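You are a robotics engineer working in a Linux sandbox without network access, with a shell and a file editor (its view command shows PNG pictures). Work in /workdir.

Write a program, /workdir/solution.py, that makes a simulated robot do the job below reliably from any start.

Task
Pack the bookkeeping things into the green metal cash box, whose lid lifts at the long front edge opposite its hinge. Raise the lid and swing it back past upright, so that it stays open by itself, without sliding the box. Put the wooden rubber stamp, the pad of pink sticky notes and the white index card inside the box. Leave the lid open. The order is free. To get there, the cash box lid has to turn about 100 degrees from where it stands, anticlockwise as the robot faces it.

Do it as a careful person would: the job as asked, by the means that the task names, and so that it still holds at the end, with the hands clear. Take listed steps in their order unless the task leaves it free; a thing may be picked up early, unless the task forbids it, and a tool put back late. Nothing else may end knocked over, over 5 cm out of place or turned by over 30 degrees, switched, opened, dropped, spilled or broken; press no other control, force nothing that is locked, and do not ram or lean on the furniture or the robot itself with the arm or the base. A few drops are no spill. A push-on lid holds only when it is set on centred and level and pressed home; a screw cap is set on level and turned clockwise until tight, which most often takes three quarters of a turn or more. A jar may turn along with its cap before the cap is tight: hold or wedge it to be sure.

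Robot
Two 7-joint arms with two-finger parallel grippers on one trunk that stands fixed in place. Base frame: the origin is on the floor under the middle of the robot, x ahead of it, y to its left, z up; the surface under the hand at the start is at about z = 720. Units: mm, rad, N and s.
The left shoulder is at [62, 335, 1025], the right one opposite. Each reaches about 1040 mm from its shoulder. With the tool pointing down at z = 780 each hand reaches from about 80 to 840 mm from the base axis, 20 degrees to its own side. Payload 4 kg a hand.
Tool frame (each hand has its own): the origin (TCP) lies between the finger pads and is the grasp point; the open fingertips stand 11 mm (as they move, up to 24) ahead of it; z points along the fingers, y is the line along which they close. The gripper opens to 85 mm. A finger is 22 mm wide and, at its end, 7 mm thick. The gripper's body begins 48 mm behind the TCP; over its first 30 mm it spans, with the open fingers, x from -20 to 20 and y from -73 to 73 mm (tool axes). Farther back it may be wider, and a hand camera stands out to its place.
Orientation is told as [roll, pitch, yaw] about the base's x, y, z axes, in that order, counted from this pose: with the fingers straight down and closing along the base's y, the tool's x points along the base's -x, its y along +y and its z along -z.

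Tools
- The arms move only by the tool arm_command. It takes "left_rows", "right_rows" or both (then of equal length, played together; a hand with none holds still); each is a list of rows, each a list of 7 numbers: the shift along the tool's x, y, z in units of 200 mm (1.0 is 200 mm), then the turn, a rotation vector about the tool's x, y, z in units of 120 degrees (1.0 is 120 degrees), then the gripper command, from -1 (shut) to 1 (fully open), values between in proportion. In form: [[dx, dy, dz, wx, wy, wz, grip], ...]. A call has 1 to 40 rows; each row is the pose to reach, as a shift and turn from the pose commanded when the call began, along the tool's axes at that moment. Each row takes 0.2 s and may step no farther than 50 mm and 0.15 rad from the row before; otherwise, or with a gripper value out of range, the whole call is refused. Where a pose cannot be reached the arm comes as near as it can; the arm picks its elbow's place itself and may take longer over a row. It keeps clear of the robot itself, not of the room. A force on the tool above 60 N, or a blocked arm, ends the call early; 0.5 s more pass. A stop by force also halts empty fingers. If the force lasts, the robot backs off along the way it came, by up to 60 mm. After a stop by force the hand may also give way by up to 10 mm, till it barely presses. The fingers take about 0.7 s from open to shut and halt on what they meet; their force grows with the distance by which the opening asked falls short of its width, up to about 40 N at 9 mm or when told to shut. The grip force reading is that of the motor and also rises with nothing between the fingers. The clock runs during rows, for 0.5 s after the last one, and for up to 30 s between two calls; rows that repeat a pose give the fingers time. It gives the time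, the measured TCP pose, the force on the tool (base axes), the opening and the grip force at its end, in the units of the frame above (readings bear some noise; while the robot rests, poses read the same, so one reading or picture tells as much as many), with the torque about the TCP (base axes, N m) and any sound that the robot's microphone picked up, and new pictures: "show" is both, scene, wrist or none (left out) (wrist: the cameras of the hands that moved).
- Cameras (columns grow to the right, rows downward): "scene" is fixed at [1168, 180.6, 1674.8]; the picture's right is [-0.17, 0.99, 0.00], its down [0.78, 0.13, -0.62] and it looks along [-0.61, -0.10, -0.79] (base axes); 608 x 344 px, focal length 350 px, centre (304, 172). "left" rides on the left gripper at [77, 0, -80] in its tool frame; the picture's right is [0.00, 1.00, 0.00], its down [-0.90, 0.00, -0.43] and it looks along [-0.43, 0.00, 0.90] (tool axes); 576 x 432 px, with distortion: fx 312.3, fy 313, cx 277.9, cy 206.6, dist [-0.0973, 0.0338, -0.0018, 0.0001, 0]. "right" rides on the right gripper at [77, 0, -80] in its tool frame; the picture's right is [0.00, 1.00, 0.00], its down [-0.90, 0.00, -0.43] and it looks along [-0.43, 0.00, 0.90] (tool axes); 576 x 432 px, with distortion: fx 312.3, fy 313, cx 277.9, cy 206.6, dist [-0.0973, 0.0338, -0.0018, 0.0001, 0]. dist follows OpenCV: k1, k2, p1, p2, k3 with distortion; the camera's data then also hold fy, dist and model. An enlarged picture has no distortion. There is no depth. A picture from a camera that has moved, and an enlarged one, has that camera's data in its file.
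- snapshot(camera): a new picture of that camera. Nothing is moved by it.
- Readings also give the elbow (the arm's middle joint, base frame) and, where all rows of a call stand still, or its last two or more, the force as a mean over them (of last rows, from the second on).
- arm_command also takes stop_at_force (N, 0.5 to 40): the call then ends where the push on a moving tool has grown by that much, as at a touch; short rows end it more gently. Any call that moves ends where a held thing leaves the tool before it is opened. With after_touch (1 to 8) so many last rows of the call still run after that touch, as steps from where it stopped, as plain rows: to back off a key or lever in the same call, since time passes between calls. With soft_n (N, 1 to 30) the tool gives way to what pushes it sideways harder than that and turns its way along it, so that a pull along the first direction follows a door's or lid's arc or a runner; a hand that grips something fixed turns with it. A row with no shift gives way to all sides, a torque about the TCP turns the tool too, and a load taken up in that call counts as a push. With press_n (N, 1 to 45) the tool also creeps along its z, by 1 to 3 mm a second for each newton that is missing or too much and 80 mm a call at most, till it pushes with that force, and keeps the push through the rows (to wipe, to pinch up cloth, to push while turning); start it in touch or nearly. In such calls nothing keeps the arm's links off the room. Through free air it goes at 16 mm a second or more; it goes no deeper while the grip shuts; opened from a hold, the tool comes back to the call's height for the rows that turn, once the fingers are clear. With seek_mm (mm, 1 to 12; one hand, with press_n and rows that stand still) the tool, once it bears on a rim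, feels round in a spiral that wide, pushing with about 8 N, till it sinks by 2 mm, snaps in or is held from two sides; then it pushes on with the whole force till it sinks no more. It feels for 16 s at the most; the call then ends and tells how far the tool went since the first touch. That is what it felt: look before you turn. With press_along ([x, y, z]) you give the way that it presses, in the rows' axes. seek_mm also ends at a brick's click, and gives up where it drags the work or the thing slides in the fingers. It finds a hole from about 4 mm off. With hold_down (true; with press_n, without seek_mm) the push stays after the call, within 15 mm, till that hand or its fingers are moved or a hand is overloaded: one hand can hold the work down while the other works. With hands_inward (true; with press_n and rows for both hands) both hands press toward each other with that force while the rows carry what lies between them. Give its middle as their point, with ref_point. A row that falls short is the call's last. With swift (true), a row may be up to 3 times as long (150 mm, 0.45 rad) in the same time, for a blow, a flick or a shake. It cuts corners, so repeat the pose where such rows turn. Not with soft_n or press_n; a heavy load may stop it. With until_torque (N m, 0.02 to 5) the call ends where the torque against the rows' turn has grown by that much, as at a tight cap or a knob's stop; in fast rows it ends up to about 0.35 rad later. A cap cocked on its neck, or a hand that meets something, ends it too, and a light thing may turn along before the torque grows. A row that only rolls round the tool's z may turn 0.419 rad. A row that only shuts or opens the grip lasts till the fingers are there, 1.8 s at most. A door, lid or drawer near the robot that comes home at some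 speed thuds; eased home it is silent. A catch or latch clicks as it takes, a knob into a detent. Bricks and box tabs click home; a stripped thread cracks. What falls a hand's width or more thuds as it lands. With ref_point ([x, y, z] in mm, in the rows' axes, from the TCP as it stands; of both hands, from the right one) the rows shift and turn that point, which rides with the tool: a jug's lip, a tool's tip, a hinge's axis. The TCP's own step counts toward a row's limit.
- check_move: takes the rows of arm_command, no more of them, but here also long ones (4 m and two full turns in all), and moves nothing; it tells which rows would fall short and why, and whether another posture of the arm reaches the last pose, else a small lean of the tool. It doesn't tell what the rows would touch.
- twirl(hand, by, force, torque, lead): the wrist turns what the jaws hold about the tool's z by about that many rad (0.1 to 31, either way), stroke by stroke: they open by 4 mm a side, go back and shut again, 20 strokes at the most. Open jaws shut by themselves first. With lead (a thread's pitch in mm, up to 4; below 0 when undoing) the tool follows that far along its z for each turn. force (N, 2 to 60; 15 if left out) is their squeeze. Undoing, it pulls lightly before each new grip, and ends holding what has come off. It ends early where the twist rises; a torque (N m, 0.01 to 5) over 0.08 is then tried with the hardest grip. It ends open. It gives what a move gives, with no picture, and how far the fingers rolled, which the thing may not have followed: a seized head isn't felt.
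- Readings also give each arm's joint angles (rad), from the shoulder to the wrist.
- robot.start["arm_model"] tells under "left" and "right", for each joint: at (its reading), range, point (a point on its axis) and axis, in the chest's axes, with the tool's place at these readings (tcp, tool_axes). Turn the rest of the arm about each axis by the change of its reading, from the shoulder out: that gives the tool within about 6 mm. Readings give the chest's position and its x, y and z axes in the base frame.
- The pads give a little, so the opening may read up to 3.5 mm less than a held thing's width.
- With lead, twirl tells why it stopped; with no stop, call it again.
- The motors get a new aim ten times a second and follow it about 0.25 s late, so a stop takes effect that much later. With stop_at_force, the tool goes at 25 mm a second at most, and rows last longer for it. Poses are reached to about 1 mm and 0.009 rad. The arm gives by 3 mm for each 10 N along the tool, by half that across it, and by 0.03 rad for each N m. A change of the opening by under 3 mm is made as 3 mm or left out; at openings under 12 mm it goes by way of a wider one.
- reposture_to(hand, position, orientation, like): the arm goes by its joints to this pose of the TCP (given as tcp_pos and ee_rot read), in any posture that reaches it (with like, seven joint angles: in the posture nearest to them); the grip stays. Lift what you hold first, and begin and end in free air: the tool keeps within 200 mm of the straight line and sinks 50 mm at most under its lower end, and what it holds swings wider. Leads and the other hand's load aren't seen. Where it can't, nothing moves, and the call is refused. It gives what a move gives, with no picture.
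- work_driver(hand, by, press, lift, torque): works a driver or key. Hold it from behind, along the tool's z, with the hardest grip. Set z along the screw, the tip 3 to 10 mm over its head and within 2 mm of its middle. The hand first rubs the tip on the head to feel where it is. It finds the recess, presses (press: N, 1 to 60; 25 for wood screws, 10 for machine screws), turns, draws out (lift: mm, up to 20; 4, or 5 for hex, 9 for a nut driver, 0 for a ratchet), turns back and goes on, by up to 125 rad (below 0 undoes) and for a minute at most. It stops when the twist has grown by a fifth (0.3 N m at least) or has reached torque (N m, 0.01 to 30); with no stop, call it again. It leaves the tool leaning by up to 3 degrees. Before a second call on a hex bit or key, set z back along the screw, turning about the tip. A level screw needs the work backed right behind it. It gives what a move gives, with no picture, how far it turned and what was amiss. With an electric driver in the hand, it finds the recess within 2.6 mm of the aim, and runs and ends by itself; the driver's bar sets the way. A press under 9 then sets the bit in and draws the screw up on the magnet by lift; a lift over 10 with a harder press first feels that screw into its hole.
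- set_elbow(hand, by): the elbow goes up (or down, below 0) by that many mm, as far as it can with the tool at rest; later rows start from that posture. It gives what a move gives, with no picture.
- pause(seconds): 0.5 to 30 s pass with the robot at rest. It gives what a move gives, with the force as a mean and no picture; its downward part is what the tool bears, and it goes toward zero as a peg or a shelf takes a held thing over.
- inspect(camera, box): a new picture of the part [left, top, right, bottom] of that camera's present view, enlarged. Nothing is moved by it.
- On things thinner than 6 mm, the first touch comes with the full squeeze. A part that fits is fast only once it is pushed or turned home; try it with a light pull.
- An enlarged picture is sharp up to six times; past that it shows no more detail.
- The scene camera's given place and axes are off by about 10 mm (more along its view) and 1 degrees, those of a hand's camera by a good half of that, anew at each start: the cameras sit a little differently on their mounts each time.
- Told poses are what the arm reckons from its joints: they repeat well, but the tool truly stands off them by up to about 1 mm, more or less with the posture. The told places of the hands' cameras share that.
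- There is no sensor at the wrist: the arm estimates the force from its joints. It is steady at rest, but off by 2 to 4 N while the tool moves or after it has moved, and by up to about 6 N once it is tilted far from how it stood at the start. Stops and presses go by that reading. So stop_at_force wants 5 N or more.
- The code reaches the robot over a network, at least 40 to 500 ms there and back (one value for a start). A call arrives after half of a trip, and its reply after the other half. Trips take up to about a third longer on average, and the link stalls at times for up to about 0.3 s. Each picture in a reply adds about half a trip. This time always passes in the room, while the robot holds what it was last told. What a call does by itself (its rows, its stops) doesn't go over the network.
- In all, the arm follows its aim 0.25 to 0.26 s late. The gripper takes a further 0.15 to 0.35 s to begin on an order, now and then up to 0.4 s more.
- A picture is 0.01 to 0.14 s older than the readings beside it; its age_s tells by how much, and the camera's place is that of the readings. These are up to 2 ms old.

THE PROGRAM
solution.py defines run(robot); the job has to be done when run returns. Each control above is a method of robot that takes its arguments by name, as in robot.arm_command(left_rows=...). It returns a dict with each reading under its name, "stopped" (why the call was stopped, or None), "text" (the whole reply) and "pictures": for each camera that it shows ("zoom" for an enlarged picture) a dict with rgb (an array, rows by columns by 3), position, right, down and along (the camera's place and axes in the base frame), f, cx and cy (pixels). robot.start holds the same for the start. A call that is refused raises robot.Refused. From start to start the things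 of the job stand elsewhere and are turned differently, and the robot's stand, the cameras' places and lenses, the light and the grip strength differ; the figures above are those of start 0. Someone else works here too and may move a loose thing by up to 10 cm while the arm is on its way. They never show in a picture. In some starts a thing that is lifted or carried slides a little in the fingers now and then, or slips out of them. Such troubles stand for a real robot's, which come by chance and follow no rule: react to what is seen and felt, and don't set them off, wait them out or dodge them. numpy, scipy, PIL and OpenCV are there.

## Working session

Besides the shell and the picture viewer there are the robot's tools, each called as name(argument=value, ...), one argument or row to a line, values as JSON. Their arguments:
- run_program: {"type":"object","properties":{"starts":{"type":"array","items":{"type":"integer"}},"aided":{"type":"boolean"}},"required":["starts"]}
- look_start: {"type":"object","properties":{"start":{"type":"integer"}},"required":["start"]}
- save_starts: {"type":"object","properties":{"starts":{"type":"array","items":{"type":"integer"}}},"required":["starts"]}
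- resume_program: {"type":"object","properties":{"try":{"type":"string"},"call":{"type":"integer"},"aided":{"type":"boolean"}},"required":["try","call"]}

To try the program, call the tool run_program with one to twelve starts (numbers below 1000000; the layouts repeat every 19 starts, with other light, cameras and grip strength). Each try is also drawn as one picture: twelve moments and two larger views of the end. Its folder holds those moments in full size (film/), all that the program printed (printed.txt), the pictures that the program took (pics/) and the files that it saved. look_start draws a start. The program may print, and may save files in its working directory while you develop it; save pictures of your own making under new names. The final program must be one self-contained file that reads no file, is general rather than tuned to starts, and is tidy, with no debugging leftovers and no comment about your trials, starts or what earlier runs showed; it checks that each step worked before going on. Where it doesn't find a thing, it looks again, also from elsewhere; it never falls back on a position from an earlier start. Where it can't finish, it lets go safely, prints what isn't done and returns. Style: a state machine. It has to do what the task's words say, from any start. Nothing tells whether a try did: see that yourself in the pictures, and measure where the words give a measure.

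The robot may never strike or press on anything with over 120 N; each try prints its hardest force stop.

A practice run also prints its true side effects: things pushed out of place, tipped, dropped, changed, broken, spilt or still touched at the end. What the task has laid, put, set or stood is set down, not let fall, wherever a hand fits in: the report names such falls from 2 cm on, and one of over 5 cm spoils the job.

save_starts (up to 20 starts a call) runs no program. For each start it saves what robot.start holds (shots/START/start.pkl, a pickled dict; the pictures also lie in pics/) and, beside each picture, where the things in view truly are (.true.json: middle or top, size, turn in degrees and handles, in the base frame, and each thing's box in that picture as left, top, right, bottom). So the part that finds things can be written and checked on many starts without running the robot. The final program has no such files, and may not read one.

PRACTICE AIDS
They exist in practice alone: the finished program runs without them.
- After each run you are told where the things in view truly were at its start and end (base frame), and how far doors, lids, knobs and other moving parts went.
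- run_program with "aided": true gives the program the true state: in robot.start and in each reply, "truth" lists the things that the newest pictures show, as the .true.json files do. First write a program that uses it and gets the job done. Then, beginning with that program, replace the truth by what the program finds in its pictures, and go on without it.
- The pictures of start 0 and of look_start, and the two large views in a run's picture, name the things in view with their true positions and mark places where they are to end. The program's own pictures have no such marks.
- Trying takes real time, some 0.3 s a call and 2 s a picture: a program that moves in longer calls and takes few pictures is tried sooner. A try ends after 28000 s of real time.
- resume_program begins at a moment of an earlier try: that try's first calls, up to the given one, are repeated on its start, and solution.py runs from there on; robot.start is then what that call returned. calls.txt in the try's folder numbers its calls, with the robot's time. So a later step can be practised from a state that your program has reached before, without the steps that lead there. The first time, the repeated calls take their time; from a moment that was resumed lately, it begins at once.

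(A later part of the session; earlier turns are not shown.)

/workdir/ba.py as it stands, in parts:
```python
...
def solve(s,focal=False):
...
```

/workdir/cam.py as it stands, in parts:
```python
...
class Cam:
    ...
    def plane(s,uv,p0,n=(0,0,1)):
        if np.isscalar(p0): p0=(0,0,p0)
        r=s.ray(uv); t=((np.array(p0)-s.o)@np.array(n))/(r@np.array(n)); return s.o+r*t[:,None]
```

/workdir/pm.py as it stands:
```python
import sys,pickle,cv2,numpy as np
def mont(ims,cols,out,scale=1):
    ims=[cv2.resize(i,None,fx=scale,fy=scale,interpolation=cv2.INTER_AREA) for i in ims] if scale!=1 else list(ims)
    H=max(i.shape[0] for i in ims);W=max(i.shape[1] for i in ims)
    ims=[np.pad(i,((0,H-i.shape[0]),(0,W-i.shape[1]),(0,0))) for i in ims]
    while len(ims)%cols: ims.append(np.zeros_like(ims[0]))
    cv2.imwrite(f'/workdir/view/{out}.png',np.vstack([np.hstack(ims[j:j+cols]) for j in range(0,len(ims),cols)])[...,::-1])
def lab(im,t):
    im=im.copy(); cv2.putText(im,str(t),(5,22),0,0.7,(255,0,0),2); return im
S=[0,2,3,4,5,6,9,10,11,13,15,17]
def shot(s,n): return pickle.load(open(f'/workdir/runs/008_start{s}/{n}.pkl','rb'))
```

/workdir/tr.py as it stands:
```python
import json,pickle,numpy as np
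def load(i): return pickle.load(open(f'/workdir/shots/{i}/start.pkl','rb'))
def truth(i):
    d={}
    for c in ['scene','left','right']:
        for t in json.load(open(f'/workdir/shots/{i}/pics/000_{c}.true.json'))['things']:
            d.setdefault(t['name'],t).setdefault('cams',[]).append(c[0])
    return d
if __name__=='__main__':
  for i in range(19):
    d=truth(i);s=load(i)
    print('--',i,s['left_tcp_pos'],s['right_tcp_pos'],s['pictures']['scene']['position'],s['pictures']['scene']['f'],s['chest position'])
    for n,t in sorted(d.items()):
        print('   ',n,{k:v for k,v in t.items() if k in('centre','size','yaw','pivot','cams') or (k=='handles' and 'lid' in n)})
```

View /workdir/view/a.png

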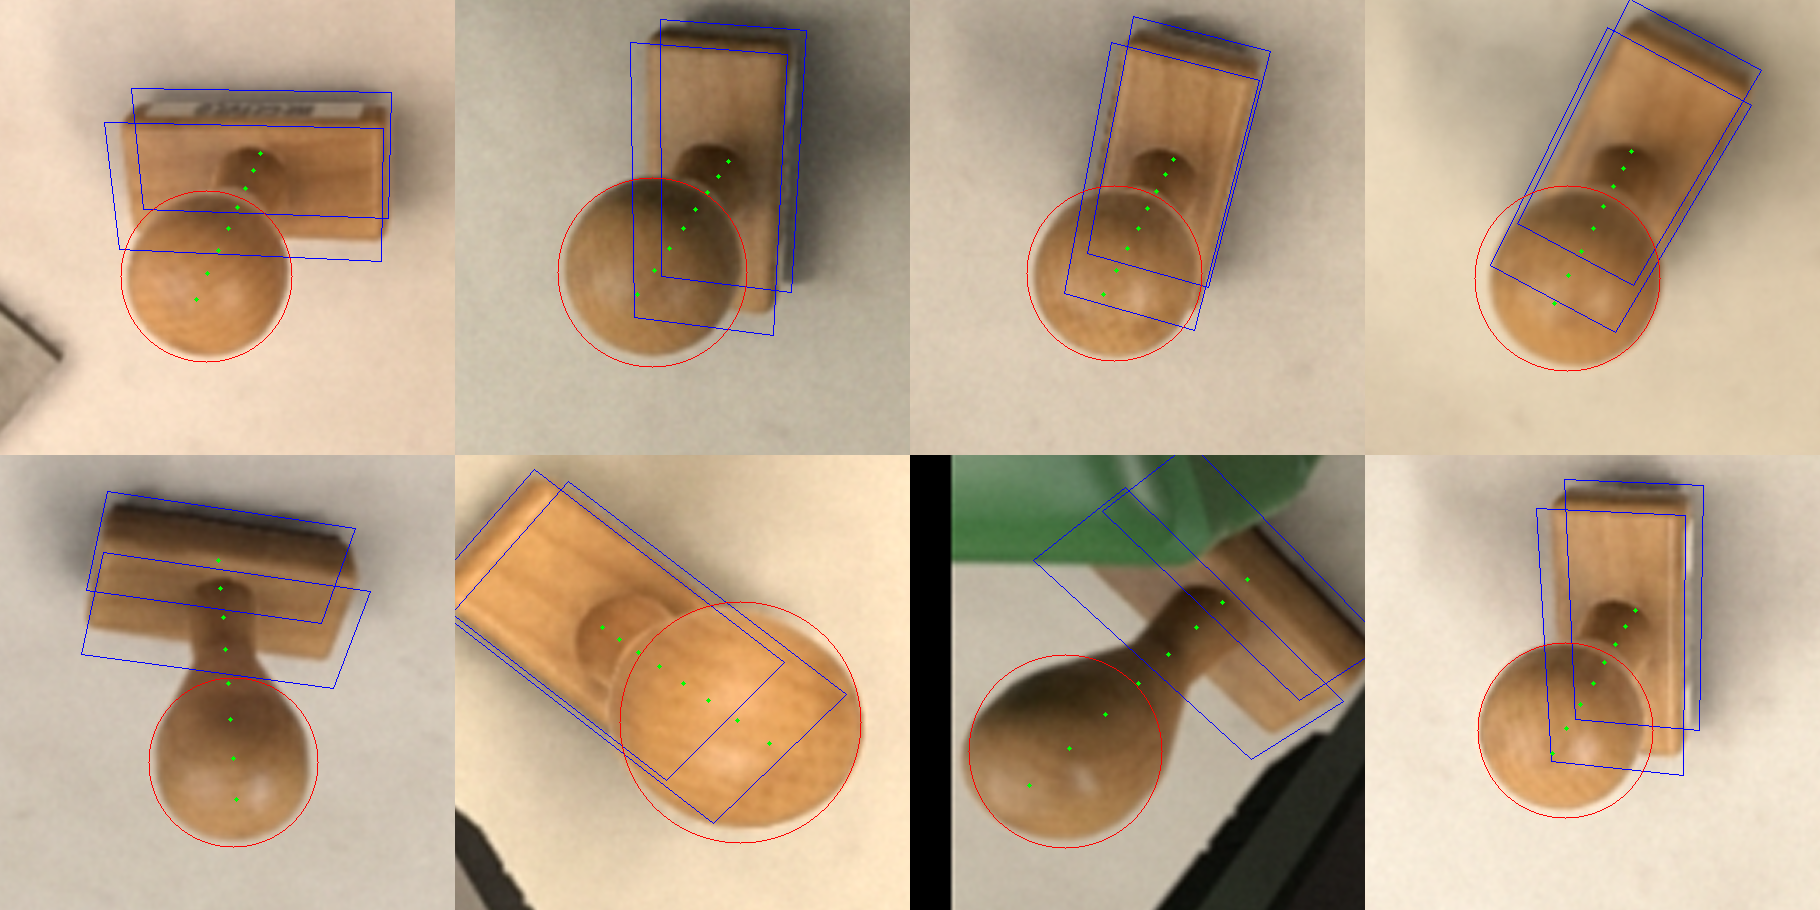

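```bash
cd /workdir; mkdir -p src; cat > src/p1_base.py <<'E'
"""Opens the green cash box and packs the index card, the sticky notes and the stamp into it.

The right hand lifts the lid by its tab and then watches the box; the left hand packs.
Lengths are in mm, angles in rad, places in the base frame unless said otherwise.
"""
import itertools
from functools import cached_property

import cv2
import numpy as np
from numpy import radians
from scipy.ndimage import map_coordinates
from scipy.spatial.transform import Rotation

TABLE = 720.0
UP = np.array([0.0, 0.0, 1.0])
FINGERS_DOWN = np.diag([-1.0, 1.0, -1.0])
OPEN = 85.0
CARD, PAD, STAMP = "index card", "sticky notes", "rubber stamp"


# ---------------------------------------------------------------- geometry

def unit(vector):
    return np.asarray(vector, float) / np.linalg.norm(vector)


def level(vector):
    return np.asarray(vector, float) * (1, 1, 0)


def at_height(point, z):
    return np.array([point[0], point[1], z], float)


def heading(angle):
    return np.array([np.cos(angle), np.sin(angle), 0.0])


def bearing(vector):
    return np.arctan2(vector[1], vector[0])


def turned(rotation_vector):
    return Rotation.from_rotvec(rotation_vector).as_matrix()


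def turn_of(matrix):
    return Rotation.from_matrix(matrix).as_rotvec()


def yawed(angle):
    c, s = np.cos(angle), np.sin(angle)
    return np.array([[c, -s, 0], [s, c, 0], [0, 0, 1.0]])


class Pose:
    """A place and a set of axes (the columns of a rotation matrix)."""

    def __init__(self, place, axes):
        self.place = np.asarray(place, float)
        self.axes = axes

    def __mul__(self, other):
        return Pose(self.out(other.place), self.axes @ other.axes)

    def inverse(self):
        return Pose(-self.place @ self.axes, self.axes.T)

    def out(self, points):
        return np.asarray(points, float) @ self.axes.T + self.place

    def into(self, points):
        return (points - self.place) @ self.axes

    def shifted(self, shift):
        return Pose(self.place + shift, self.axes)

    def backed(self, distance):
        return self.shifted(-self.axes[:, 2] * distance)


def attitude(twist, lean=0.0, toward=0.0):
    """Tool axes: camera side at the bearing twist, then fingers tipped by lean to a bearing."""
    return turned(np.cross(heading(toward), UP) * lean) @ yawed(twist + np.pi) @ FINGERS_DOWN


def swing_and_twist(axes, lowest_twist):
    normal = np.cross(-UP, axes[:, 2])
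    size = np.linalg.norm(normal)
    swing = normal / max(size, 1e-9) * np.arctan2(size, -axes[2, 2])
    twist = bearing(turned(-swing) @ axes[:, 0])
    return swing, (twist - lowest_twist) % (2 * np.pi) + lowest_twist


def corners(xs, ys, zs):
    return np.array(list(itertools.product(xs, ys, zs)), float)


def ring(half_x, half_y, radius, z, steps=4):
    """Points round a level rectangle with rounded corners."""
    points = []
    for quarter, (sx, sy) in enumerate([(1, 1), (-1, 1), (-1, -1), (1, -1)]):
        middle = np.array([sx * (half_x - radius), sy * (half_y - radius), z])
        points += [middle + radius * heading((quarter + k / steps) * np.pi / 2) for k in range(steps + 1)]
    return np.array(points)


def discs(profile):
    return np.array([radius * heading(k * np.pi / 10) + z * UP for radius, z in profile for k in range(20)])


# ---------------------------------------------------------------- shapes

# Each shape is a list of convex parts; its origin is the middle of its underside.
CARD_HALF = np.array([63.5, 38.0])
PAD_HALF, PAD_HEIGHT = 38.0, 10.0
KNOB_RADIUS, KNOB_HEIGHT = 15.5, 62.0
SHAPES = {
    CARD: [corners((-CARD_HALF[0], CARD_HALF[0]), (-CARD_HALF[1], CARD_HALF[1]), (1.5,))],
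    PAD: [corners((-PAD_HALF, PAD_HALF), (-PAD_HALF, PAD_HALF), (0, PAD_HEIGHT))],
    STAMP: [np.vstack([ring(30, 13.5, 2, 4, 1), ring(30, 13.5, 2, 18, 1)]),
            discs([(7, 18), (7, 38)]),
            discs([(7, 36)] + [(KNOB_RADIUS * np.cos(a), KNOB_HEIGHT + KNOB_RADIUS * np.sin(a))
                               for a in radians(np.arange(-30, 90, 18))])],
}
# The stamp stands, lies on a long side of its block, or lies on an end of it.
RESTS = {
    CARD: [Pose((0, 0, 0), np.eye(3))],
    PAD: [Pose((0, 0, 0), np.eye(3))],
    STAMP: [Pose((0, 0, 0), np.eye(3)),
            Pose((0, 39, 14.5), turned([radians(89), 0, 0])),
            Pose((-39, 0, 33.5), turned([0, radians(108), 0]))],
}

# The box: x runs from its front to its hinge, y along the hinge to the left.
BOX_HALF = np.array([84.0, 125.0])
BOX_FLOOR, BOX_RIM, BOX_WALL = 4.0, 53.0, 3.0
HINGE = np.array([85.6, 0.0, 54.0])
LID_OPEN = radians(105)
BODY_SHAPE = [np.vstack([ring(82, 123, 10, 0), ring(84, 125, 10, BOX_RIM)])]
LID_SHAPE = [np.vstack([ring(84, 125, 10, 54), ring(84, 125, 10, 75), ring(74, 115, 12, 82)]),
             corners((-92, -80), (-35, 35), (56, 63))]


def lid_pose(box, angle):
    axes = turned([0, angle, 0])
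    return box * Pose(HINGE - axes @ HINGE, axes)


def box_shape(box, lid_angle):
    lid = lid_pose(box, lid_angle)
    return [box.out(part) for part in BODY_SHAPE] + [lid.out(part) for part in LID_SHAPE]


def fingertip(opening):
    """How far the fingertips stand ahead of the TCP; they ride on links 57 mm long."""
    return np.sqrt(57 ** 2 - (opening / 2 - 5) ** 2) - 31


def finger_shape(opening):
    tip, half = fingertip(opening), opening / 2
    parts = []
    for side in (-1, 1):
        parts.append(corners((-12, 12), (side * (half - 1), side * (half + 14)), (tip + 1, tip - 40)))
        parts.append(np.vstack([corners((-20, 20), (side * (half - 2), side * (half + 33)), (tip - 38,)),
                                corners((-20, 20), (0, side * 75), (-68,))]))
    return parts


E
cat > src/p2_vision.py <<'E'
# ---------------------------------------------------------------- seeing

CAMERA_MOUNT = Pose((76.8, 0, -79.6), np.array([[0, -0.9035, -0.4286], [1, 0, 0], [0, -0.4286, 0.9035]]))
MOUNT_SPREAD = np.array([4, 4, 7, 0.009, 0.009, 0.009])
EDGE_STEP = {"green": 0.06, PAD: 0.03, STAMP: 0.1, CARD: 0.025, "dark": 0.2}


def nudge(error):
    return Pose(error[:3], turned(error[3:]))


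class View:
    """A picture, freed of distortion, with its camera's pose and the part that the fingers hide."""

    def __init__(self, picture, mount_error=np.zeros(6), opening=None):
        self.focal = np.array([picture["f"], picture.get("fy", picture["f"])], float)
        self.centre = np.array([picture["cx"], picture["cy"]], float)
        self.rgb = np.ascontiguousarray(picture["rgb"])
        if picture.get("dist") is not None:
            matrix = np.vstack([np.c_[np.diag(self.focal), self.centre], UP])
            self.rgb = cv2.undistort(self.rgb, matrix, np.array(picture["dist"], float))
        told = Pose(picture["position"], np.array([picture["right"], picture["down"], picture["along"]], float).T)
        self.camera = told * nudge(mount_error)
        self.tool = told * CAMERA_MOUNT.inverse()
        self.clear = np.zeros(self.rgb.shape[:2], bool)
        self.clear[3:-3, 3:-3] = True
        if opening is not None:
            self.hide([self.tool.out(part) for part in finger_shape(opening)], 4)

    def pixels(self, points):
        seen = self.camera.into(points)
        return seen[..., :2] / np.maximum(seen[..., 2:], 5) * self.focal + self.centre

    def on_level(self, pixels, z):
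        flat = (np.asarray(pixels, float) - self.centre) / self.focal
        rays = np.concatenate([flat, np.ones_like(flat[..., :1])], -1) @ self.camera.axes.T
        return self.camera.place + rays * (z - self.camera.place[2]) / np.minimum(rays[..., 2:], -1e-3)

    def scale(self, point):
        """Pixels per mm at a point."""
        return self.focal[0] / max(self.camera.into(point)[2], 5)

    def silhouette(self, parts):
        mask = np.zeros(self.clear.shape, np.uint8)
        for part in parts:
            hull = cv2.convexHull(np.clip(self.pixels(part), -4000, 4000).astype(np.float32))
            cv2.fillConvexPoly(mask, np.round(hull * 8).astype(np.int32), 1, shift=3)
        return mask > 0

    def hide(self, parts, margin=2):
        hidden = cv2.dilate(self.silhouette(parts).astype(np.uint8), np.ones((2 * margin + 1,) * 2))
        self.clear &= hidden == 0

    def sample(self, image, pixels, outside=None):
        mode = "nearest" if outside is None else "constant"
        return map_coordinates(image.astype(np.float32), [pixels[..., 1], pixels[..., 0]],
                               order=1, mode=mode, cval=outside or 0)

    def shows(self, pixels):
        return self.sample(self.clear, pixels, outside=0) > 0.99

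    @cached_property
    def cues(self):
        """Images that are high on each thing. They are ratios of colours, so shade leaves them alone."""
        smooth = cv2.GaussianBlur(self.rgb.astype(np.float32), (0, 0), 0.8)
        red, green, blue = np.log(smooth + 12).transpose(2, 0, 1)
        greenness = green - (red + blue) / 2
        return {"green": greenness, PAD: np.minimum(red - green, -2 * greenness) / 2, STAMP: red - blue,
                CARD: blue, "dark": -smooth.max(2) / 100}

    @cached_property
    def masks(self):
        """Pixels of each thing's colour, judged against the tint of the bright table."""
        cues = self.cues
        brightness = -cues["dark"]
        pale = (brightness > 0.6 * np.percentile(brightness, 97)) & (np.abs(cues["green"]) < 0.07)
        pale &= cues[STAMP] < 0.45
        tint = {name: np.median(cue[pale]) if pale.sum() > 2000 else 0.0 for name, cue in cues.items()}
        masks = {"green": cues["green"] > tint["green"] + 0.16,
                 PAD: (cues[PAD] > tint[PAD] + 0.045) & (cues[STAMP] < tint[STAMP] + 0.3) & (brightness > 0.7),
                 STAMP: (cues[STAMP] > tint[STAMP] + 0.27) & (cues["green"] < 0.12) & (brightness > 0.4),
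                 CARD: (brightness > 0.5 * np.percentile(brightness, 97)) & (cues[STAMP] < tint[STAMP] + 0.15)
                 & (cues["green"] < tint["green"] + 0.1) & (cues[PAD] < tint[PAD] + 0.04)}
        return {name: cv2.morphologyEx(mask.astype(np.uint8), cv2.MORPH_OPEN, np.ones((3, 3))) > 0
                for name, mask in masks.items()}

    def blobs(self, name, z, least, most):
        """Patches of a thing's colour whose area, at height z, lies between two sizes: (mask, middle)."""
        closed = cv2.morphologyEx((self.masks[name] & self.clear).astype(np.uint8), cv2.MORPH_CLOSE, np.ones((3, 3)))
        count, labels, stats, middles = cv2.connectedComponentsWithStats(closed)
        for label in sorted(range(1, count), key=lambda k: -stats[k, cv2.CC_STAT_AREA]):
            middle = self.on_level(middles[label], z)
            if least < stats[label, cv2.CC_STAT_AREA] / self.scale(middle) ** 2 < most and in_workspace(middle):
                yield labels == label, middle


def in_workspace(point):
    return 230 < point[0] < 1000 and -520 < point[1] < 620


def find_edges(view, cue, pixels, normals, reach):
    """Along each outward normal, the offset and the height of the cue's steepest drop."""
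    offsets = np.arange(-reach - 1, reach + 1.01, 0.5)
    profile = view.sample(view.cues[cue], pixels[:, None] + normals[:, None] * offsets[:, None])
    drop, offsets = profile[:, :-4] - profile[:, 4:], offsets[2:-2]
    best = np.clip((drop * (1 - 0.5 * np.abs(offsets) / reach)).argmax(1), 1, len(offsets) - 2)
    before, peak, after = (drop[np.arange(len(best)), best + k] for k in (-1, 0, 1))
    between = np.clip((after - before) / np.maximum(2 * (2 * peak - before - after), 1e-6), -1, 1)
    return offsets[best] + between / 2, peak


def outline(view, parts):
    """Samples of a shape's outline, as weights on its corner points, and their outward normals."""
    pixels = [view.pixels(part).astype(np.float32) for part in parts]
    hulls = [cv2.convexHull(points, returnPoints=False)[:, 0] for points in pixels]
    firsts = np.cumsum([0] + [len(part) for part in parts])
    weights, normals = [], []
    for index, (points, hull) in enumerate(zip(pixels, hulls)):
        sides = points[np.roll(hull, -1)] - points[hull]
        lengths = np.linalg.norm(sides, axis=1) + 1e-6
        ends = np.cumsum(lengths)
        count = int(np.clip(ends[-1] / 4, 12, 140))
        for distance in (np.arange(count) + 0.5) * ends[-1] / count:
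            side = np.searchsorted(ends, distance)
            rest = (ends[side] - distance) / lengths[side]
            spot = tuple(map(float, points[hull[side]] + sides[side] * (1 - rest)))
            if any(cv2.pointPolygonTest(pixels[k][hulls[k]], spot, True) > -0.5
                   for k in range(len(parts)) if k != index):
                continue
            row = np.zeros(firsts[-1])
            row[firsts[index] + hull[side]] += rest
            row[firsts[index] + hull[(side + 1) % len(hull)]] += 1 - rest
            weights.append(row)
            normals.append((sides[side, 1] / lengths[side], -sides[side, 0] / lengths[side]))
    return np.array(weights).reshape(-1, firsts[-1]), np.array(normals).reshape(-1, 2)


def descend(project, values, guess, spread, normals, offsets, tolerance):
    """One robust least-squares step that moves projected points by offsets along their normals."""
    here = project(values)
    slopes = np.array([((project(values + step) - here) * normals).sum(1) / 0.02
                       for step in np.diag(spread * 0.02)]).T
    drift, step = (values - guess) / spread, np.zeros(len(values))
    for _ in range(4):
        weights = 0.3 / (1 + ((offsets - slopes @ step) / tolerance) ** 2)
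        step = np.linalg.solve(slopes.T * weights @ slopes + np.eye(len(values)), slopes.T @ (weights * offsets) - drift)
    return values + step * spread


def fit_shape(view, cue, shape, guess, spread, reach=12):
    """Fits shape(values) to the edges in a view.

    Gives the values, the share of the visible outline that lies on an edge, and the share that is visible.
    """
    values = guess = np.array(guess, float)
    support = visible = 0.0
    for width in (reach, reach, reach * 0.7, reach / 2, reach / 3, 3, 3):
        width = max(3, round(width))
        weights, normals = outline(view, shape(values))
        pixels = weights @ view.pixels(np.vstack(shape(values)))
        shown = view.shows(pixels)
        offsets, heights = find_edges(view, cue, pixels, normals, width)
        good = shown & (heights > EDGE_STEP[cue]) & view.shows(pixels + normals * offsets[:, None])
        if good.sum() < 8:
            return values, 0.0, 0.0
        support, visible = (good & (np.abs(offsets) < 2)).sum() / shown.sum(), shown.mean()
        values = descend(lambda v: weights[good] @ view.pixels(np.vstack(shape(v))), values, guess,
                         np.array(spread, float), normals[good], offsets[good], width / 3)
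    return values, support, visible


def fit_mount(picture, opening):
    """The error of a hand camera's pose on its mount, from where it sees its own fingers; or None."""
    view = View(picture)
    half, tip = opening / 2, fingertip(opening)
    lines = [((-6, half, tip + 0.2), (6, half, tip + 0.2), (0, 0, 1)),
             ((-10.8, half, tip - 32), (-10.8, half, tip - 6), (-1, 0, 0)),
             ((9, half + 1.5, tip - 0.5), (9, half + 6, tip - 0.5), (0, 0, 1)),
             ((6.5, half + 13.5, tip - 32), (6.5, half + 13.5, tip - 15), (0, 1, 0))]
    points, ahead, outside = [], [], []
    for (start, end, out), side in itertools.product(lines, (-1, 1)):
        run = np.linspace(start, end, 10) * (1, side, 1)
        points.append(run)
        ahead.append(run + unit(run[-1] - run[0]))
        outside.append(run + np.multiply(out, (1, side, 1)))
    points, ahead, outside = (view.tool.out(np.vstack(group)) for group in (points, ahead, outside))
    told = view.camera

    def project(error, what=points):
        seen = (told * nudge(error)).into(what)
        return seen[:, :2] / seen[:, 2:] * view.focal + view.centre

    error = np.zeros(6)
    normals = (project(error, ahead) - project(error))[:, ::-1] * (1, -1)
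    normals *= np.sign((normals * (project(error, outside) - project(error))).sum(1, keepdims=True))
    normals /= np.linalg.norm(normals, axis=1, keepdims=True)
    sideways = np.arange(-16, 16.1, 1.3)
    shifts = corners(sideways, sideways, np.arange(-24, 24.1, 3))
    seen = told.into(points) - shifts[:, None]
    pixels = seen[..., :2] / seen[..., 2:] * view.focal + view.centre
    dark = view.cues["dark"]
    contrast = view.sample(dark, pixels - 4 * normals) - view.sample(dark, pixels + 4 * normals)
    error[:3] = shifts[np.clip(contrast, -0.7, 0.7).sum(1).argmax()]
    for width in (6, 5, 4, 3, 3):
        offsets, heights = find_edges(view, "dark", project(error), normals, width)
        good = heights > EDGE_STEP["dark"]
        error = descend(lambda e: project(e)[good], error, np.zeros(6), MOUNT_SPREAD,
                        normals[good], offsets[good], width / 4)
    on_edge = (good & (np.abs(offsets) < 1.5)).reshape(len(lines), 2, -1).mean(2)
    return error if on_edge.mean(0).min() > 0.6 else None


def flat_pose(values, z):
    return Pose((values[0], values[1], z), yawed(values[2]))


def overlap(view, mask, parts):
    drawn = view.silhouette(parts) & view.clear
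    return (drawn & mask).sum() / max((drawn | mask).sum(), 1)


def fit_blob(view, cue, blob, middle, shapes, yaws):
    """Lays each shape over a patch at each yaw, and fits the likeliest.

    Gives (quality, index of the shape, values) for the best.
    """
    trials = []
    for (index, shape), yaw in itertools.product(enumerate(shapes), yaws):
        values = np.array([middle[0], middle[1], yaw])
        rows, columns = np.nonzero((view.silhouette(shape(values)) & view.clear)[::2, ::2])
        if len(rows):
            values[:2] += (middle - view.on_level((2 * columns.mean(), 2 * rows.mean()), middle[2]))[:2]
            trials.append((overlap(view, blob, shape(values)), index, values))
    best = (0.0, 0, None)
    reach = np.clip(np.sqrt(blob.sum()) / 6, 4, 25)
    for _, index, values in sorted(trials, key=lambda trial: -trial[0])[:3]:
        values, support, visible = fit_shape(view, cue, shapes[index], values, (30, 30, 0.5), reach)
        quality = min(support, overlap(view, blob, shapes[index](values)), visible + 0.25)
        best = max(best, (quality, index, values), key=lambda result: result[0])
    return best


def see_box(view):
    """The pose of the shut box, its hinge taken to be on the side away from the robot; or None."""
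    for blob, middle in view.blobs("green", TABLE + 70, 12000, 90000):
        yaws = bearing(middle) + radians(np.arange(-90, 90, 15))
        quality, _, values = fit_blob(view, "green", blob, middle, [lambda v: box_shape(flat_pose(v, TABLE), 0)], yaws)
        if quality > 0.5:
            return flat_pose(values, TABLE)
    return None


def see_solid(view, name, z=TABLE):
    """Poses of patches that fit the pad or the stamp resting at height z: [(quality, pose)]."""
    def shape_in(rest):
        return lambda values: [(flat_pose(values, z) * rest).out(part) for part in SHAPES[name]]

    shapes = [shape_in(rest) for rest in RESTS[name]]
    height, least, most, span = (8, 2200, 10000, 90) if name == PAD else (30, 800, 5000, 360)
    found = []
    for blob, middle in itertools.islice(view.blobs(name, z + height, least, most), 5):
        quality, index, values = fit_blob(view, name, blob, middle, shapes, radians(np.arange(0, span, 20)))
        if quality > 0.6:
            found.append((quality, flat_pose(values, z) * RESTS[name][index]))
    return sorted(found, key=lambda result: -result[0])


class Map:
    """A view redrawn as seen from straight above, over a square of a level plane."""

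    def __init__(self, view, middle, half, step):
        ticks = np.arange(-half, half + 1, step)
        self.view, self.step = view, step
        self.points = middle + np.stack([*np.meshgrid(ticks, ticks), np.zeros((len(ticks),) * 2)], -1)
        self.pixels = view.pixels(self.points)
        self.shown = cv2.erode(view.shows(self.pixels).astype(np.uint8), np.ones((3, 3))) > 0

    def draw(self, image):
        return self.view.sample(image, self.pixels)

    def slopes(self, cue):
        image = self.draw(self.view.cues[cue])
        return [cv2.Sobel(image, cv2.CV_32F, *axis) / 4 * self.shown for axis in ((1, 0), (0, 1))]


def see_card(view, near, half, z=TABLE):
    """Poses of card-sized bright rectangles in a square round a point: [(quality, pose)]."""
    step = max(2.5, 1.2 / view.scale(at_height(near, z)))
    plan = Map(view, at_height(near, z + 1.5), half + 75, step)
    slope_x, slope_y = plan.slopes(CARD)
    size = 2 * int(78 / step) + 1
    score, yaw_at = np.zeros(plan.shown.shape, np.float32), np.zeros(plan.shown.shape)
    for yaw in radians(np.arange(0, 180, 3)):
        axes = yawed(yaw)[:2, :2]
        total = 0
        for axis in (0, 1):
            across, along = (slope_x * axes[0, k] + slope_y * axes[1, k] for k in (axis, 1 - axis))
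            for sign in (-1, 1):
                edge = np.clip((-sign * across - np.abs(along)) / 0.05, 0, 1).astype(np.float32)
                ends = [sign * CARD_HALF[axis] * axes[:, axis] + end * CARD_HALF[1 - axis] * axes[:, 1 - axis]
                        for end in (-1, 1)]
                line = np.zeros((size, size), np.float32)
                cv2.line(line, *(tuple(np.round(end / step + size // 2).astype(int).tolist()) for end in ends), 1)
                total = total + cv2.filter2D(edge, -1, line / line.sum(), borderType=cv2.BORDER_CONSTANT)
        yaw_at[total > score] = yaw
        score = np.maximum(score, total)
    found = []
    for _ in range(3):
        cell = np.unravel_index(score.argmax(), score.shape)
        spot = plan.points[cell]
        if score[cell] < 1:
            break
        score[np.linalg.norm(plan.points - spot, axis=-1) < 30] = 0
        values, support, visible = fit_shape(view, CARD, lambda v: [flat_pose(v, z).out(SHAPES[CARD][0])],
                                             (*spot[:2], yaw_at[cell]), (10, 10, 0.1), 5)
        pose = flat_pose(values, z)
        face = view.silhouette([pose.out(SHAPES[CARD][0] * (0.92, 0.88, 1))]) & view.clear
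        white = (face & view.masks[CARD]).sum() / max(face.sum(), 1)
        quality = min(support, visible + 0.1, white)
        if quality > 0.6 and in_workspace(pose.place):
            found.append((quality, pose))
    return sorted(found, key=lambda result: -result[0])


def see_table_edge(view, near):
    """The table's edge on the left arm's side as a pose on it with x pointing outward; or None."""
    plan = Map(view, at_height(near, TABLE), 330, 2.5)
    slope_x, slope_y = plan.slopes("dark")
    strength = np.hypot(slope_x, slope_y)
    strong = (strength > 0.35) & (plan.draw(view.cues["green"]) < 0.15)
    points, directions = plan.points[strong], np.arctan2(slope_y, slope_x)[strong]
    most, guess = 0, None
    for outward in radians(np.arange(70, 180, 1.0)):
        offsets = points[np.cos(directions - outward) > 0.95] @ heading(outward)
        counts, bins = np.histogram(offsets - near @ heading(outward), np.arange(-100, 400, 2.0))
        counts = counts[1:] + counts[:-1]
        if counts.max() > most:
            most, guess = counts.max(), (outward, bins[counts.argmax() + 1])
    if most < 70:
        return None
    edge = Pose(at_height(near, TABLE) + heading(guess[0]) * guess[1], yawed(guess[0]))
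    for reach in (6, 3):
        line = edge.out(np.outer(np.arange(-250, 251, 4), (0, 1, 0)))
        pixels = view.pixels(line)
        normals = view.pixels(line + edge.axes[:, 0]) - pixels
        normals /= np.linalg.norm(normals, axis=1, keepdims=True)
        offsets, heights = find_edges(view, "dark", pixels, normals, reach)
        good = view.shows(pixels) & (heights > EDGE_STEP["dark"])
        if good.sum() < 30:
            return None
        spots = view.on_level((pixels + normals * offsets[:, None])[good], TABLE)
        dx, dy, x, y = cv2.fitLine(spots[:, :2].astype(np.float32), cv2.DIST_WELSCH, 1.0, 0.01, 0.001)[:, 0]
        outward = np.array([dy, -dx, 0.0]) * np.sign(np.dot((dy, -dx, 0), edge.axes[:, 0]))
        edge = Pose((x, y, TABLE), yawed(bearing(outward)))
        edge = edge.shifted(edge.axes[:, 1] * edge.into(near)[1])
    return edge


E
cat > tv.py <<'E'
import time
exec(open('src/p1_base.py').read()+open('src/p2_vision.py').read())
from pm import *
from tr import truth as truth0, load
np.set_printoptions(precision=1,suppress=True,linewidth=220,sign=' ')
cal=pickle.load(open('cal.pkl','rb'))
def err(p,t,per=180):
    if p is None: return 'NONE'
    return np.r_[p.place[:2]-t['centre'][:2],(np.degrees(bearing(p.axes[:,0]))-t['yaw']+per/2)%per-per/2]
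def draw(v,parts,im=None):
    im=v.rgb.copy() if im is None else im
    w,n=outline(v,parts)
    for p in w@v.pixels(np.vstack(parts)): cv2.circle(im,tuple(np.round(p).astype(int).tolist()),1,(255,0,0),-1)
    return im
def boxtruth(s):
    piv=np.array(truth0(s)['cash box lid']['pivot']); return dict(centre=piv-85.6*heading(np.pi/4),yaw=45)
E
cat > t1.py <<'E'
exec(open('tv.py').read())
for s in S:
    print(s,cal[s][:3],np.degrees(cal[s][3:]))
    for n in ('over','stamp','pad1','card2','box1'):
        d=shot(s,n); t=time.time(); e=fit_mount(d['pic'],d['w']); 
        if n in('pad1','card2','box1') or e is None: print('    ',n,None if e is None else (e[:3],np.degrees(e[3:])),round(time.time()-t,2))
E
python3 t1.py
```

```text
0 [-6.2  2.1 -9.5] [-0.5  0.9 -0.7]
     pad1 None 0.15
     card2 (array([ -2.3,   3.4, -10.4]), array([-0.1, -0.2, -0.6])) 0.14
     box1 (array([ 5.7, -1.9, -9.7]), array([ 0.2,  0. , -0.3])) 0.14
2 [ 4.2 -3.5  9.2] [ 0.3 -0.5  0.8]
     pad1 None 0.13
     card2 None 0.12
     box1 (array([ 3.4, -2.8,  7.1]), array([ 0.3,  0.2,  0.1])) 0.12
3 [-7.2 -2.1  6.6] [ 0.4 -0.1 -0.1]
     stamp None 0.13
     pad1 None 0.13
     card2 (array([-7.1, -1.8,  5.6]), array([ 0.3, -0.3, -0.3])) 0.13
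     box1 (array([-1. ,  2.2,  8.2]), array([ 0.1,  0.1,  0.3])) 0.12
4 [-0.2  0.5  1.4] [-0.3  1.   0.5]
     over None 0.13
     pad1 None 0.15
     card2 (array([ 3.2,  0.2,  0.5]), array([ 0. ,  0.2,  0.3])) 0.13
     box1 (array([ 7.9, -3.4, -2.1]), array([ 0.2,  0.3, -0.4])) 0.14
5 [  2.1   4.   13.6] [ 0.8  0.3  0.1]
     over None 0.13
     stamp None 0.13
     pad1 (array([  2.1,   2.2,  13.2]), array([ 0.2,  0.1,  0.2])) 0.13
     card2 None 0.13
     box1 (array([ -6.6,  -4.9, -13.3]), array([ 0.2, -0.3, -0. ])) 0.13
6 [-3.  -4.3  6.9] [ 0.1 -0.7  0.2]
     pad1 None 0.13
     card2 None 0.13
     box1 (array([ 7. , -0.7, -1.9]), array([ 0.2,  0.3, -0.2])) 0.13
9 [-5.2  1.8 -4.3] [ 0.1  0.3  0.3]
     pad1 (array([-3.9,  1.5, -4.1]), array([-0. , -0.1,  0.3])) 0.13
     card2 None 0.15
     box1 (array([-3.1, -0. , -2.8]), array([-0.1, -0. ,  0.2])) 0.14
10 [-2.2 -1.4 -1.8] [-0.   0.4 -0.1]
     pad1 (array([-1.2, -1.4, -0.9]), array([ 0.2,  0.1,  0.2])) 0.13
     card2 None 0.14
     box1 (array([-2.1, -8.4, -9.5]), array([ 0.2,  0. ,  0.6])) 0.13
11 [ 4.3  0.8  8.3] [-0.1 -0.2 -0.5]
     pad1 None 0.13
     card2 (array([ 3.2,  1.6,  7.6]), array([ 0.2,  0.1, -0.2])) 0.13
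     box1 (array([-2.6,  0.5,  6.3]), array([ 0.2, -0.1, -0. ])) 0.13
13 [-2.6 -5.9 -0.9] [ 0.  -0.1 -0.5]
     over None 0.13
     stamp None 0.13
     pad1 (array([-2.2, -5. , -1.2]), array([ 0.3, -0.2, -0.6])) 0.13
     card2 None 0.12
     box1 (array([-3.2, -0.4, -1.5]), array([ 0.1, -0.1,  0.1])) 0.15
15 [ 0.5 -2.9 -5.5] [ 0.3 -0.8 -0. ]
     over None 0.13
     stamp None 0.13
     pad1 None 0.13
     card2 (array([-2.1, -3. , -6.7]), array([ 0.2, -0.1,  0.1])) 0.13
     box1 (array([-0.3,  3.8, -4.5]), array([ 0. ,  0. ,  0.3])) 0.13
17 [ 5.2 -3.3 -5.5] [-0.2 -0.1  0.1]
     pad1 None 0.13
     card2 None 0.12
     box1 (array([ 1.9,  2.8,  1.8]), array([ 0.1,  0. ,  0. ])) 0.13
```

```bash
cd /workdir && ls -la . src runs | head -100 && cat src/p1_base.py
```

```text
.:
total 112
drwxr-xr-x  8 agent agent 4096 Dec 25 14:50 .
drwxr-xr-x 22 root  root  4096 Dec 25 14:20 ..
-rw-r--r--  1 agent agent 2516 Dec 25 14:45 ba.py
-rw-r--r--  1 agent agent 1082 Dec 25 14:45 cal.pkl
-rw-r--r--  1 agent agent  768 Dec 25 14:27 cam.py
-rw-r--r--  1 agent agent  645 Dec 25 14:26 e1.py
-rw-r--r--  1 agent agent  881 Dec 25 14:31 e2.py
-rw-r--r--  1 agent agent 1104 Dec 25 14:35 e3.py
-rw-r--r--  1 agent agent 1661 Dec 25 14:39 e4.py
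-rw-r--r--  1 agent agent 1127 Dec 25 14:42 e5.py
-rw-r--r--  1 agent agent 1805 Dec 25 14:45 fm.py
-rw-r--r--  1 agent agent 1504 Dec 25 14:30 kin.py
-rw-r--r--  1 agent agent 5428 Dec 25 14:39 lib.py
-rw-r--r--  1 agent agent  609 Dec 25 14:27 m.py
-rw-r--r--  1 agent agent  473 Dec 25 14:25 mont.py
drwxr-xr-x  2 agent agent 4096 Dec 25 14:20 pics
-rw-r--r--  1 agent agent  715 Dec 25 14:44 pm.py
drwxr-xr-x 20 agent agent 4096 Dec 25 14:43 runs
drwxr-xr-x 21 agent agent 4096 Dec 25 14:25 shots
-rw-r--r--  1 agent agent 6555 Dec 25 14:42 solution.py
drwxr-xr-x  2 agent agent 4096 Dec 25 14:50 src
drwxr-xr-x  3 agent agent 4096 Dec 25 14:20 start0
-rw-r--r--  1 agent agent  347 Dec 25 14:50 t1.py
-rw-r--r--  1 agent agent  718 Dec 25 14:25 tr.py
-rw-r--r--  1 agent agent  747 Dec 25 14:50 tv.py
drwxr-xr-x  2 agent agent 4096 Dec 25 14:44 view

runs:
total 80
drwxr-xr-x 20 agent agent 4096 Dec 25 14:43 .
drwxr-xr-x  8 agent agent 4096 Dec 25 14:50 ..
drwxr-xr-x  4 agent agent 4096 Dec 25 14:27 002_start0
drwxr-xr-x  4 agent agent 4096 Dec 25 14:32 003_start1
drwxr-xr-x  4 agent agent 4096 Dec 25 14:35 004_start0
drwxr-xr-x  4 agent agent 4096 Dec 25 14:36 005_start0
drwxr-xr-x  4 agent agent 4096 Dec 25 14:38 006_start1
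drwxr-xr-x  4 agent agent 4096 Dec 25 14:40 007_start1
drwxr-xr-x  4 agent agent 4096 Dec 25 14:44 008_start0
drwxr-xr-x  4 agent agent 4096 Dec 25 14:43 008_start10
drwxr-xr-x  4 agent agent 4096 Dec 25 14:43 008_start11
drwxr-xr-x  4 agent agent 4096 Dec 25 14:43 008_start13
drwxr-xr-x  4 agent agent 4096 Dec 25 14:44 008_start15
drwxr-xr-x  4 agent agent 4096 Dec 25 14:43 008_start17
drwxr-xr-x  4 agent agent 4096 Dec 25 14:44 008_start2
drwxr-xr-x  4 agent agent 4096 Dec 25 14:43 008_start3
drwxr-xr-x  4 agent agent 4096 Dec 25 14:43 008_start4
drwxr-xr-x  4 agent agent 4096 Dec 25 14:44 008_start5
drwxr-xr-x  4 agent agent 4096 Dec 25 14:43 008_start6
drwxr-xr-x  4 agent agent 4096 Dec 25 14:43 008_start9

src:
total 36
drwxr-xr-x 2 agent agent  4096 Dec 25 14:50 .
drwxr-xr-x 8 agent agent  4096 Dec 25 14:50 ..
-rw-r--r-- 1 agent agent  5661 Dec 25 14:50 p1_base.py
-rw-r--r-- 1 agent agent 18602 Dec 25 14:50 p2_vision.py
"""Opens the green cash box and packs the index card, the sticky notes and the stamp into it.

The right hand lifts the lid by its tab and then watches the box; the left hand packs.
Lengths are in mm, angles in rad, places in the base frame unless said otherwise.
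"""
import itertools
from functools import cached_property

import cv2
import numpy as np
from numpy import radians
from scipy.ndimage import map_coordinates
from scipy.spatial.transform import Rotation

TABLE = 720.0
UP = np.array([0.0, 0.0, 1.0])
FINGERS_DOWN = np.diag([-1.0, 1.0, -1.0])
OPEN = 85.0
CARD, PAD, STAMP = "index card", "sticky notes", "rubber stamp"


# ---------------------------------------------------------------- geometry

def unit(vector):
    return np.asarray(vector, float) / np.linalg.norm(vector)


def level(vector):
    return np.asarray(vector, float) * (1, 1, 0)


def at_height(point, z):
    return np.array([point[0], point[1], z], float)


def heading(angle):
    return np.array([np.cos(angle), np.sin(angle), 0.0])


def bearing(vector):
    return np.arctan2(vector[1], vector[0])


def turned(rotation_vector):
    return Rotation.from_rotvec(rotation_vector).as_matrix()


def turn_of(matrix):
    return Rotation.from_matrix(matrix).as_rotvec()


def yawed(angle):
    c, s = np.cos(angle), np.sin(angle)
    return np.array([[c, -s, 0], [s, c, 0], [0, 0, 1.0]])


class Pose:
    """A place and a set of axes (the columns of a rotation matrix)."""

    def __init__(self, place, axes):
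        self.place = np.asarray(place, float)
        self.axes = axes

    def __mul__(self, other):
        return Pose(self.out(other.place), self.axes @ other.axes)

    def inverse(self):
        return Pose(-self.place @ self.axes, self.axes.T)

    def out(self, points):
        return np.asarray(points, float) @ self.axes.T + self.place

    def into(self, points):
        return (points - self.place) @ self.axes

    def shifted(self, shift):
        return Pose(self.place + shift, self.axes)

    def backed(self, distance):
        return self.shifted(-self.axes[:, 2] * distance)


def attitude(twist, lean=0.0, toward=0.0):
    """Tool axes: camera side at the bearing twist, then fingers tipped by lean to a bearing."""
    return turned(np.cross(heading(toward), UP) * lean) @ yawed(twist + np.pi) @ FINGERS_DOWN


def swing_and_twist(axes, lowest_twist):
    normal = np.cross(-UP, axes[:, 2])
    size = np.linalg.norm(normal)
    swing = normal / max(size, 1e-9) * np.arctan2(size, -axes[2, 2])
    twist = bearing(turned(-swing) @ axes[:, 0])
    return swing, (twist - lowest_twist) % (2 * np.pi) + lowest_twist


def corners(xs, ys, zs):
    return np.array(list(itertools.product(xs, ys, zs)), float)


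def ring(half_x, half_y, radius, z, steps=4):
    """Points round a level rectangle with rounded corners."""
    points = []
    for quarter, (sx, sy) in enumerate([(1, 1), (-1, 1), (-1, -1), (1, -1)]):
        middle = np.array([sx * (half_x - radius), sy * (half_y - radius), z])
        points += [middle + radius * heading((quarter + k / steps) * np.pi / 2) for k in range(steps + 1)]
    return np.array(points)


def discs(profile):
    return np.array([radius * heading(k * np.pi / 10) + z * UP for radius, z in profile for k in range(20)])


# ---------------------------------------------------------------- shapes

# Each shape is a list of convex parts; its origin is the middle of its underside.
CARD_HALF = np.array([63.5, 38.0])
PAD_HALF, PAD_HEIGHT = 38.0, 10.0
KNOB_RADIUS, KNOB_HEIGHT = 15.5, 62.0
SHAPES = {
    CARD: [corners((-CARD_HALF[0], CARD_HALF[0]), (-CARD_HALF[1], CARD_HALF[1]), (1.5,))],
    PAD: [corners((-PAD_HALF, PAD_HALF), (-PAD_HALF, PAD_HALF), (0, PAD_HEIGHT))],
    STAMP: [np.vstack([ring(30, 13.5, 2, 4, 1), ring(30, 13.5, 2, 18, 1)]),
            discs([(7, 18), (7, 38)]),
            discs([(7, 36)] + [(KNOB_RADIUS * np.cos(a), KNOB_HEIGHT + KNOB_RADIUS * np.sin(a))
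                               for a in radians(np.arange(-30, 90, 18))])],
}
# The stamp stands, lies on a long side of its block, or lies on an end of it.
RESTS = {
    CARD: [Pose((0, 0, 0), np.eye(3))],
    PAD: [Pose((0, 0, 0), np.eye(3))],
    STAMP: [Pose((0, 0, 0), np.eye(3)),
            Pose((0, 39, 14.5), turned([radians(89), 0, 0])),
            Pose((-39, 0, 33.5), turned([0, radians(108), 0]))],
}

# The box: x runs from its front to its hinge, y along the hinge to the left.
BOX_HALF = np.array([84.0, 125.0])
BOX_FLOOR, BOX_RIM, BOX_WALL = 4.0, 53.0, 3.0
HINGE = np.array([85.6, 0.0, 54.0])
LID_OPEN = radians(105)
BODY_SHAPE = [np.vstack([ring(82, 123, 10, 0), ring(84, 125, 10, BOX_RIM)])]
LID_SHAPE = [np.vstack([ring(84, 125, 10, 54), ring(84, 125, 10, 75), ring(74, 115, 12, 82)]),
             corners((-92, -80), (-35, 35), (56, 63))]


def lid_pose(box, angle):
    axes = turned([0, angle, 0])
    return box * Pose(HINGE - axes @ HINGE, axes)


def box_shape(box, lid_angle):
    lid = lid_pose(box, lid_angle)
    return [box.out(part) for part in BODY_SHAPE] + [lid.out(part) for part in LID_SHAPE]


def fingertip(opening):
    """How far the fingertips stand ahead of the TCP; they ride on links 57 mm long."""
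    return np.sqrt(57 ** 2 - (opening / 2 - 5) ** 2) - 31


def finger_shape(opening):
    tip, half = fingertip(opening), opening / 2
    parts = []
    for side in (-1, 1):
        parts.append(corners((-12, 12), (side * (half - 1), side * (half + 14)), (tip + 1, tip - 40)))
        parts.append(np.vstack([corners((-20, 20), (side * (half - 2), side * (half + 33)), (tip - 38,)),
                                corners((-20, 20), (0, side * 75), (-68,))]))
    return parts
```

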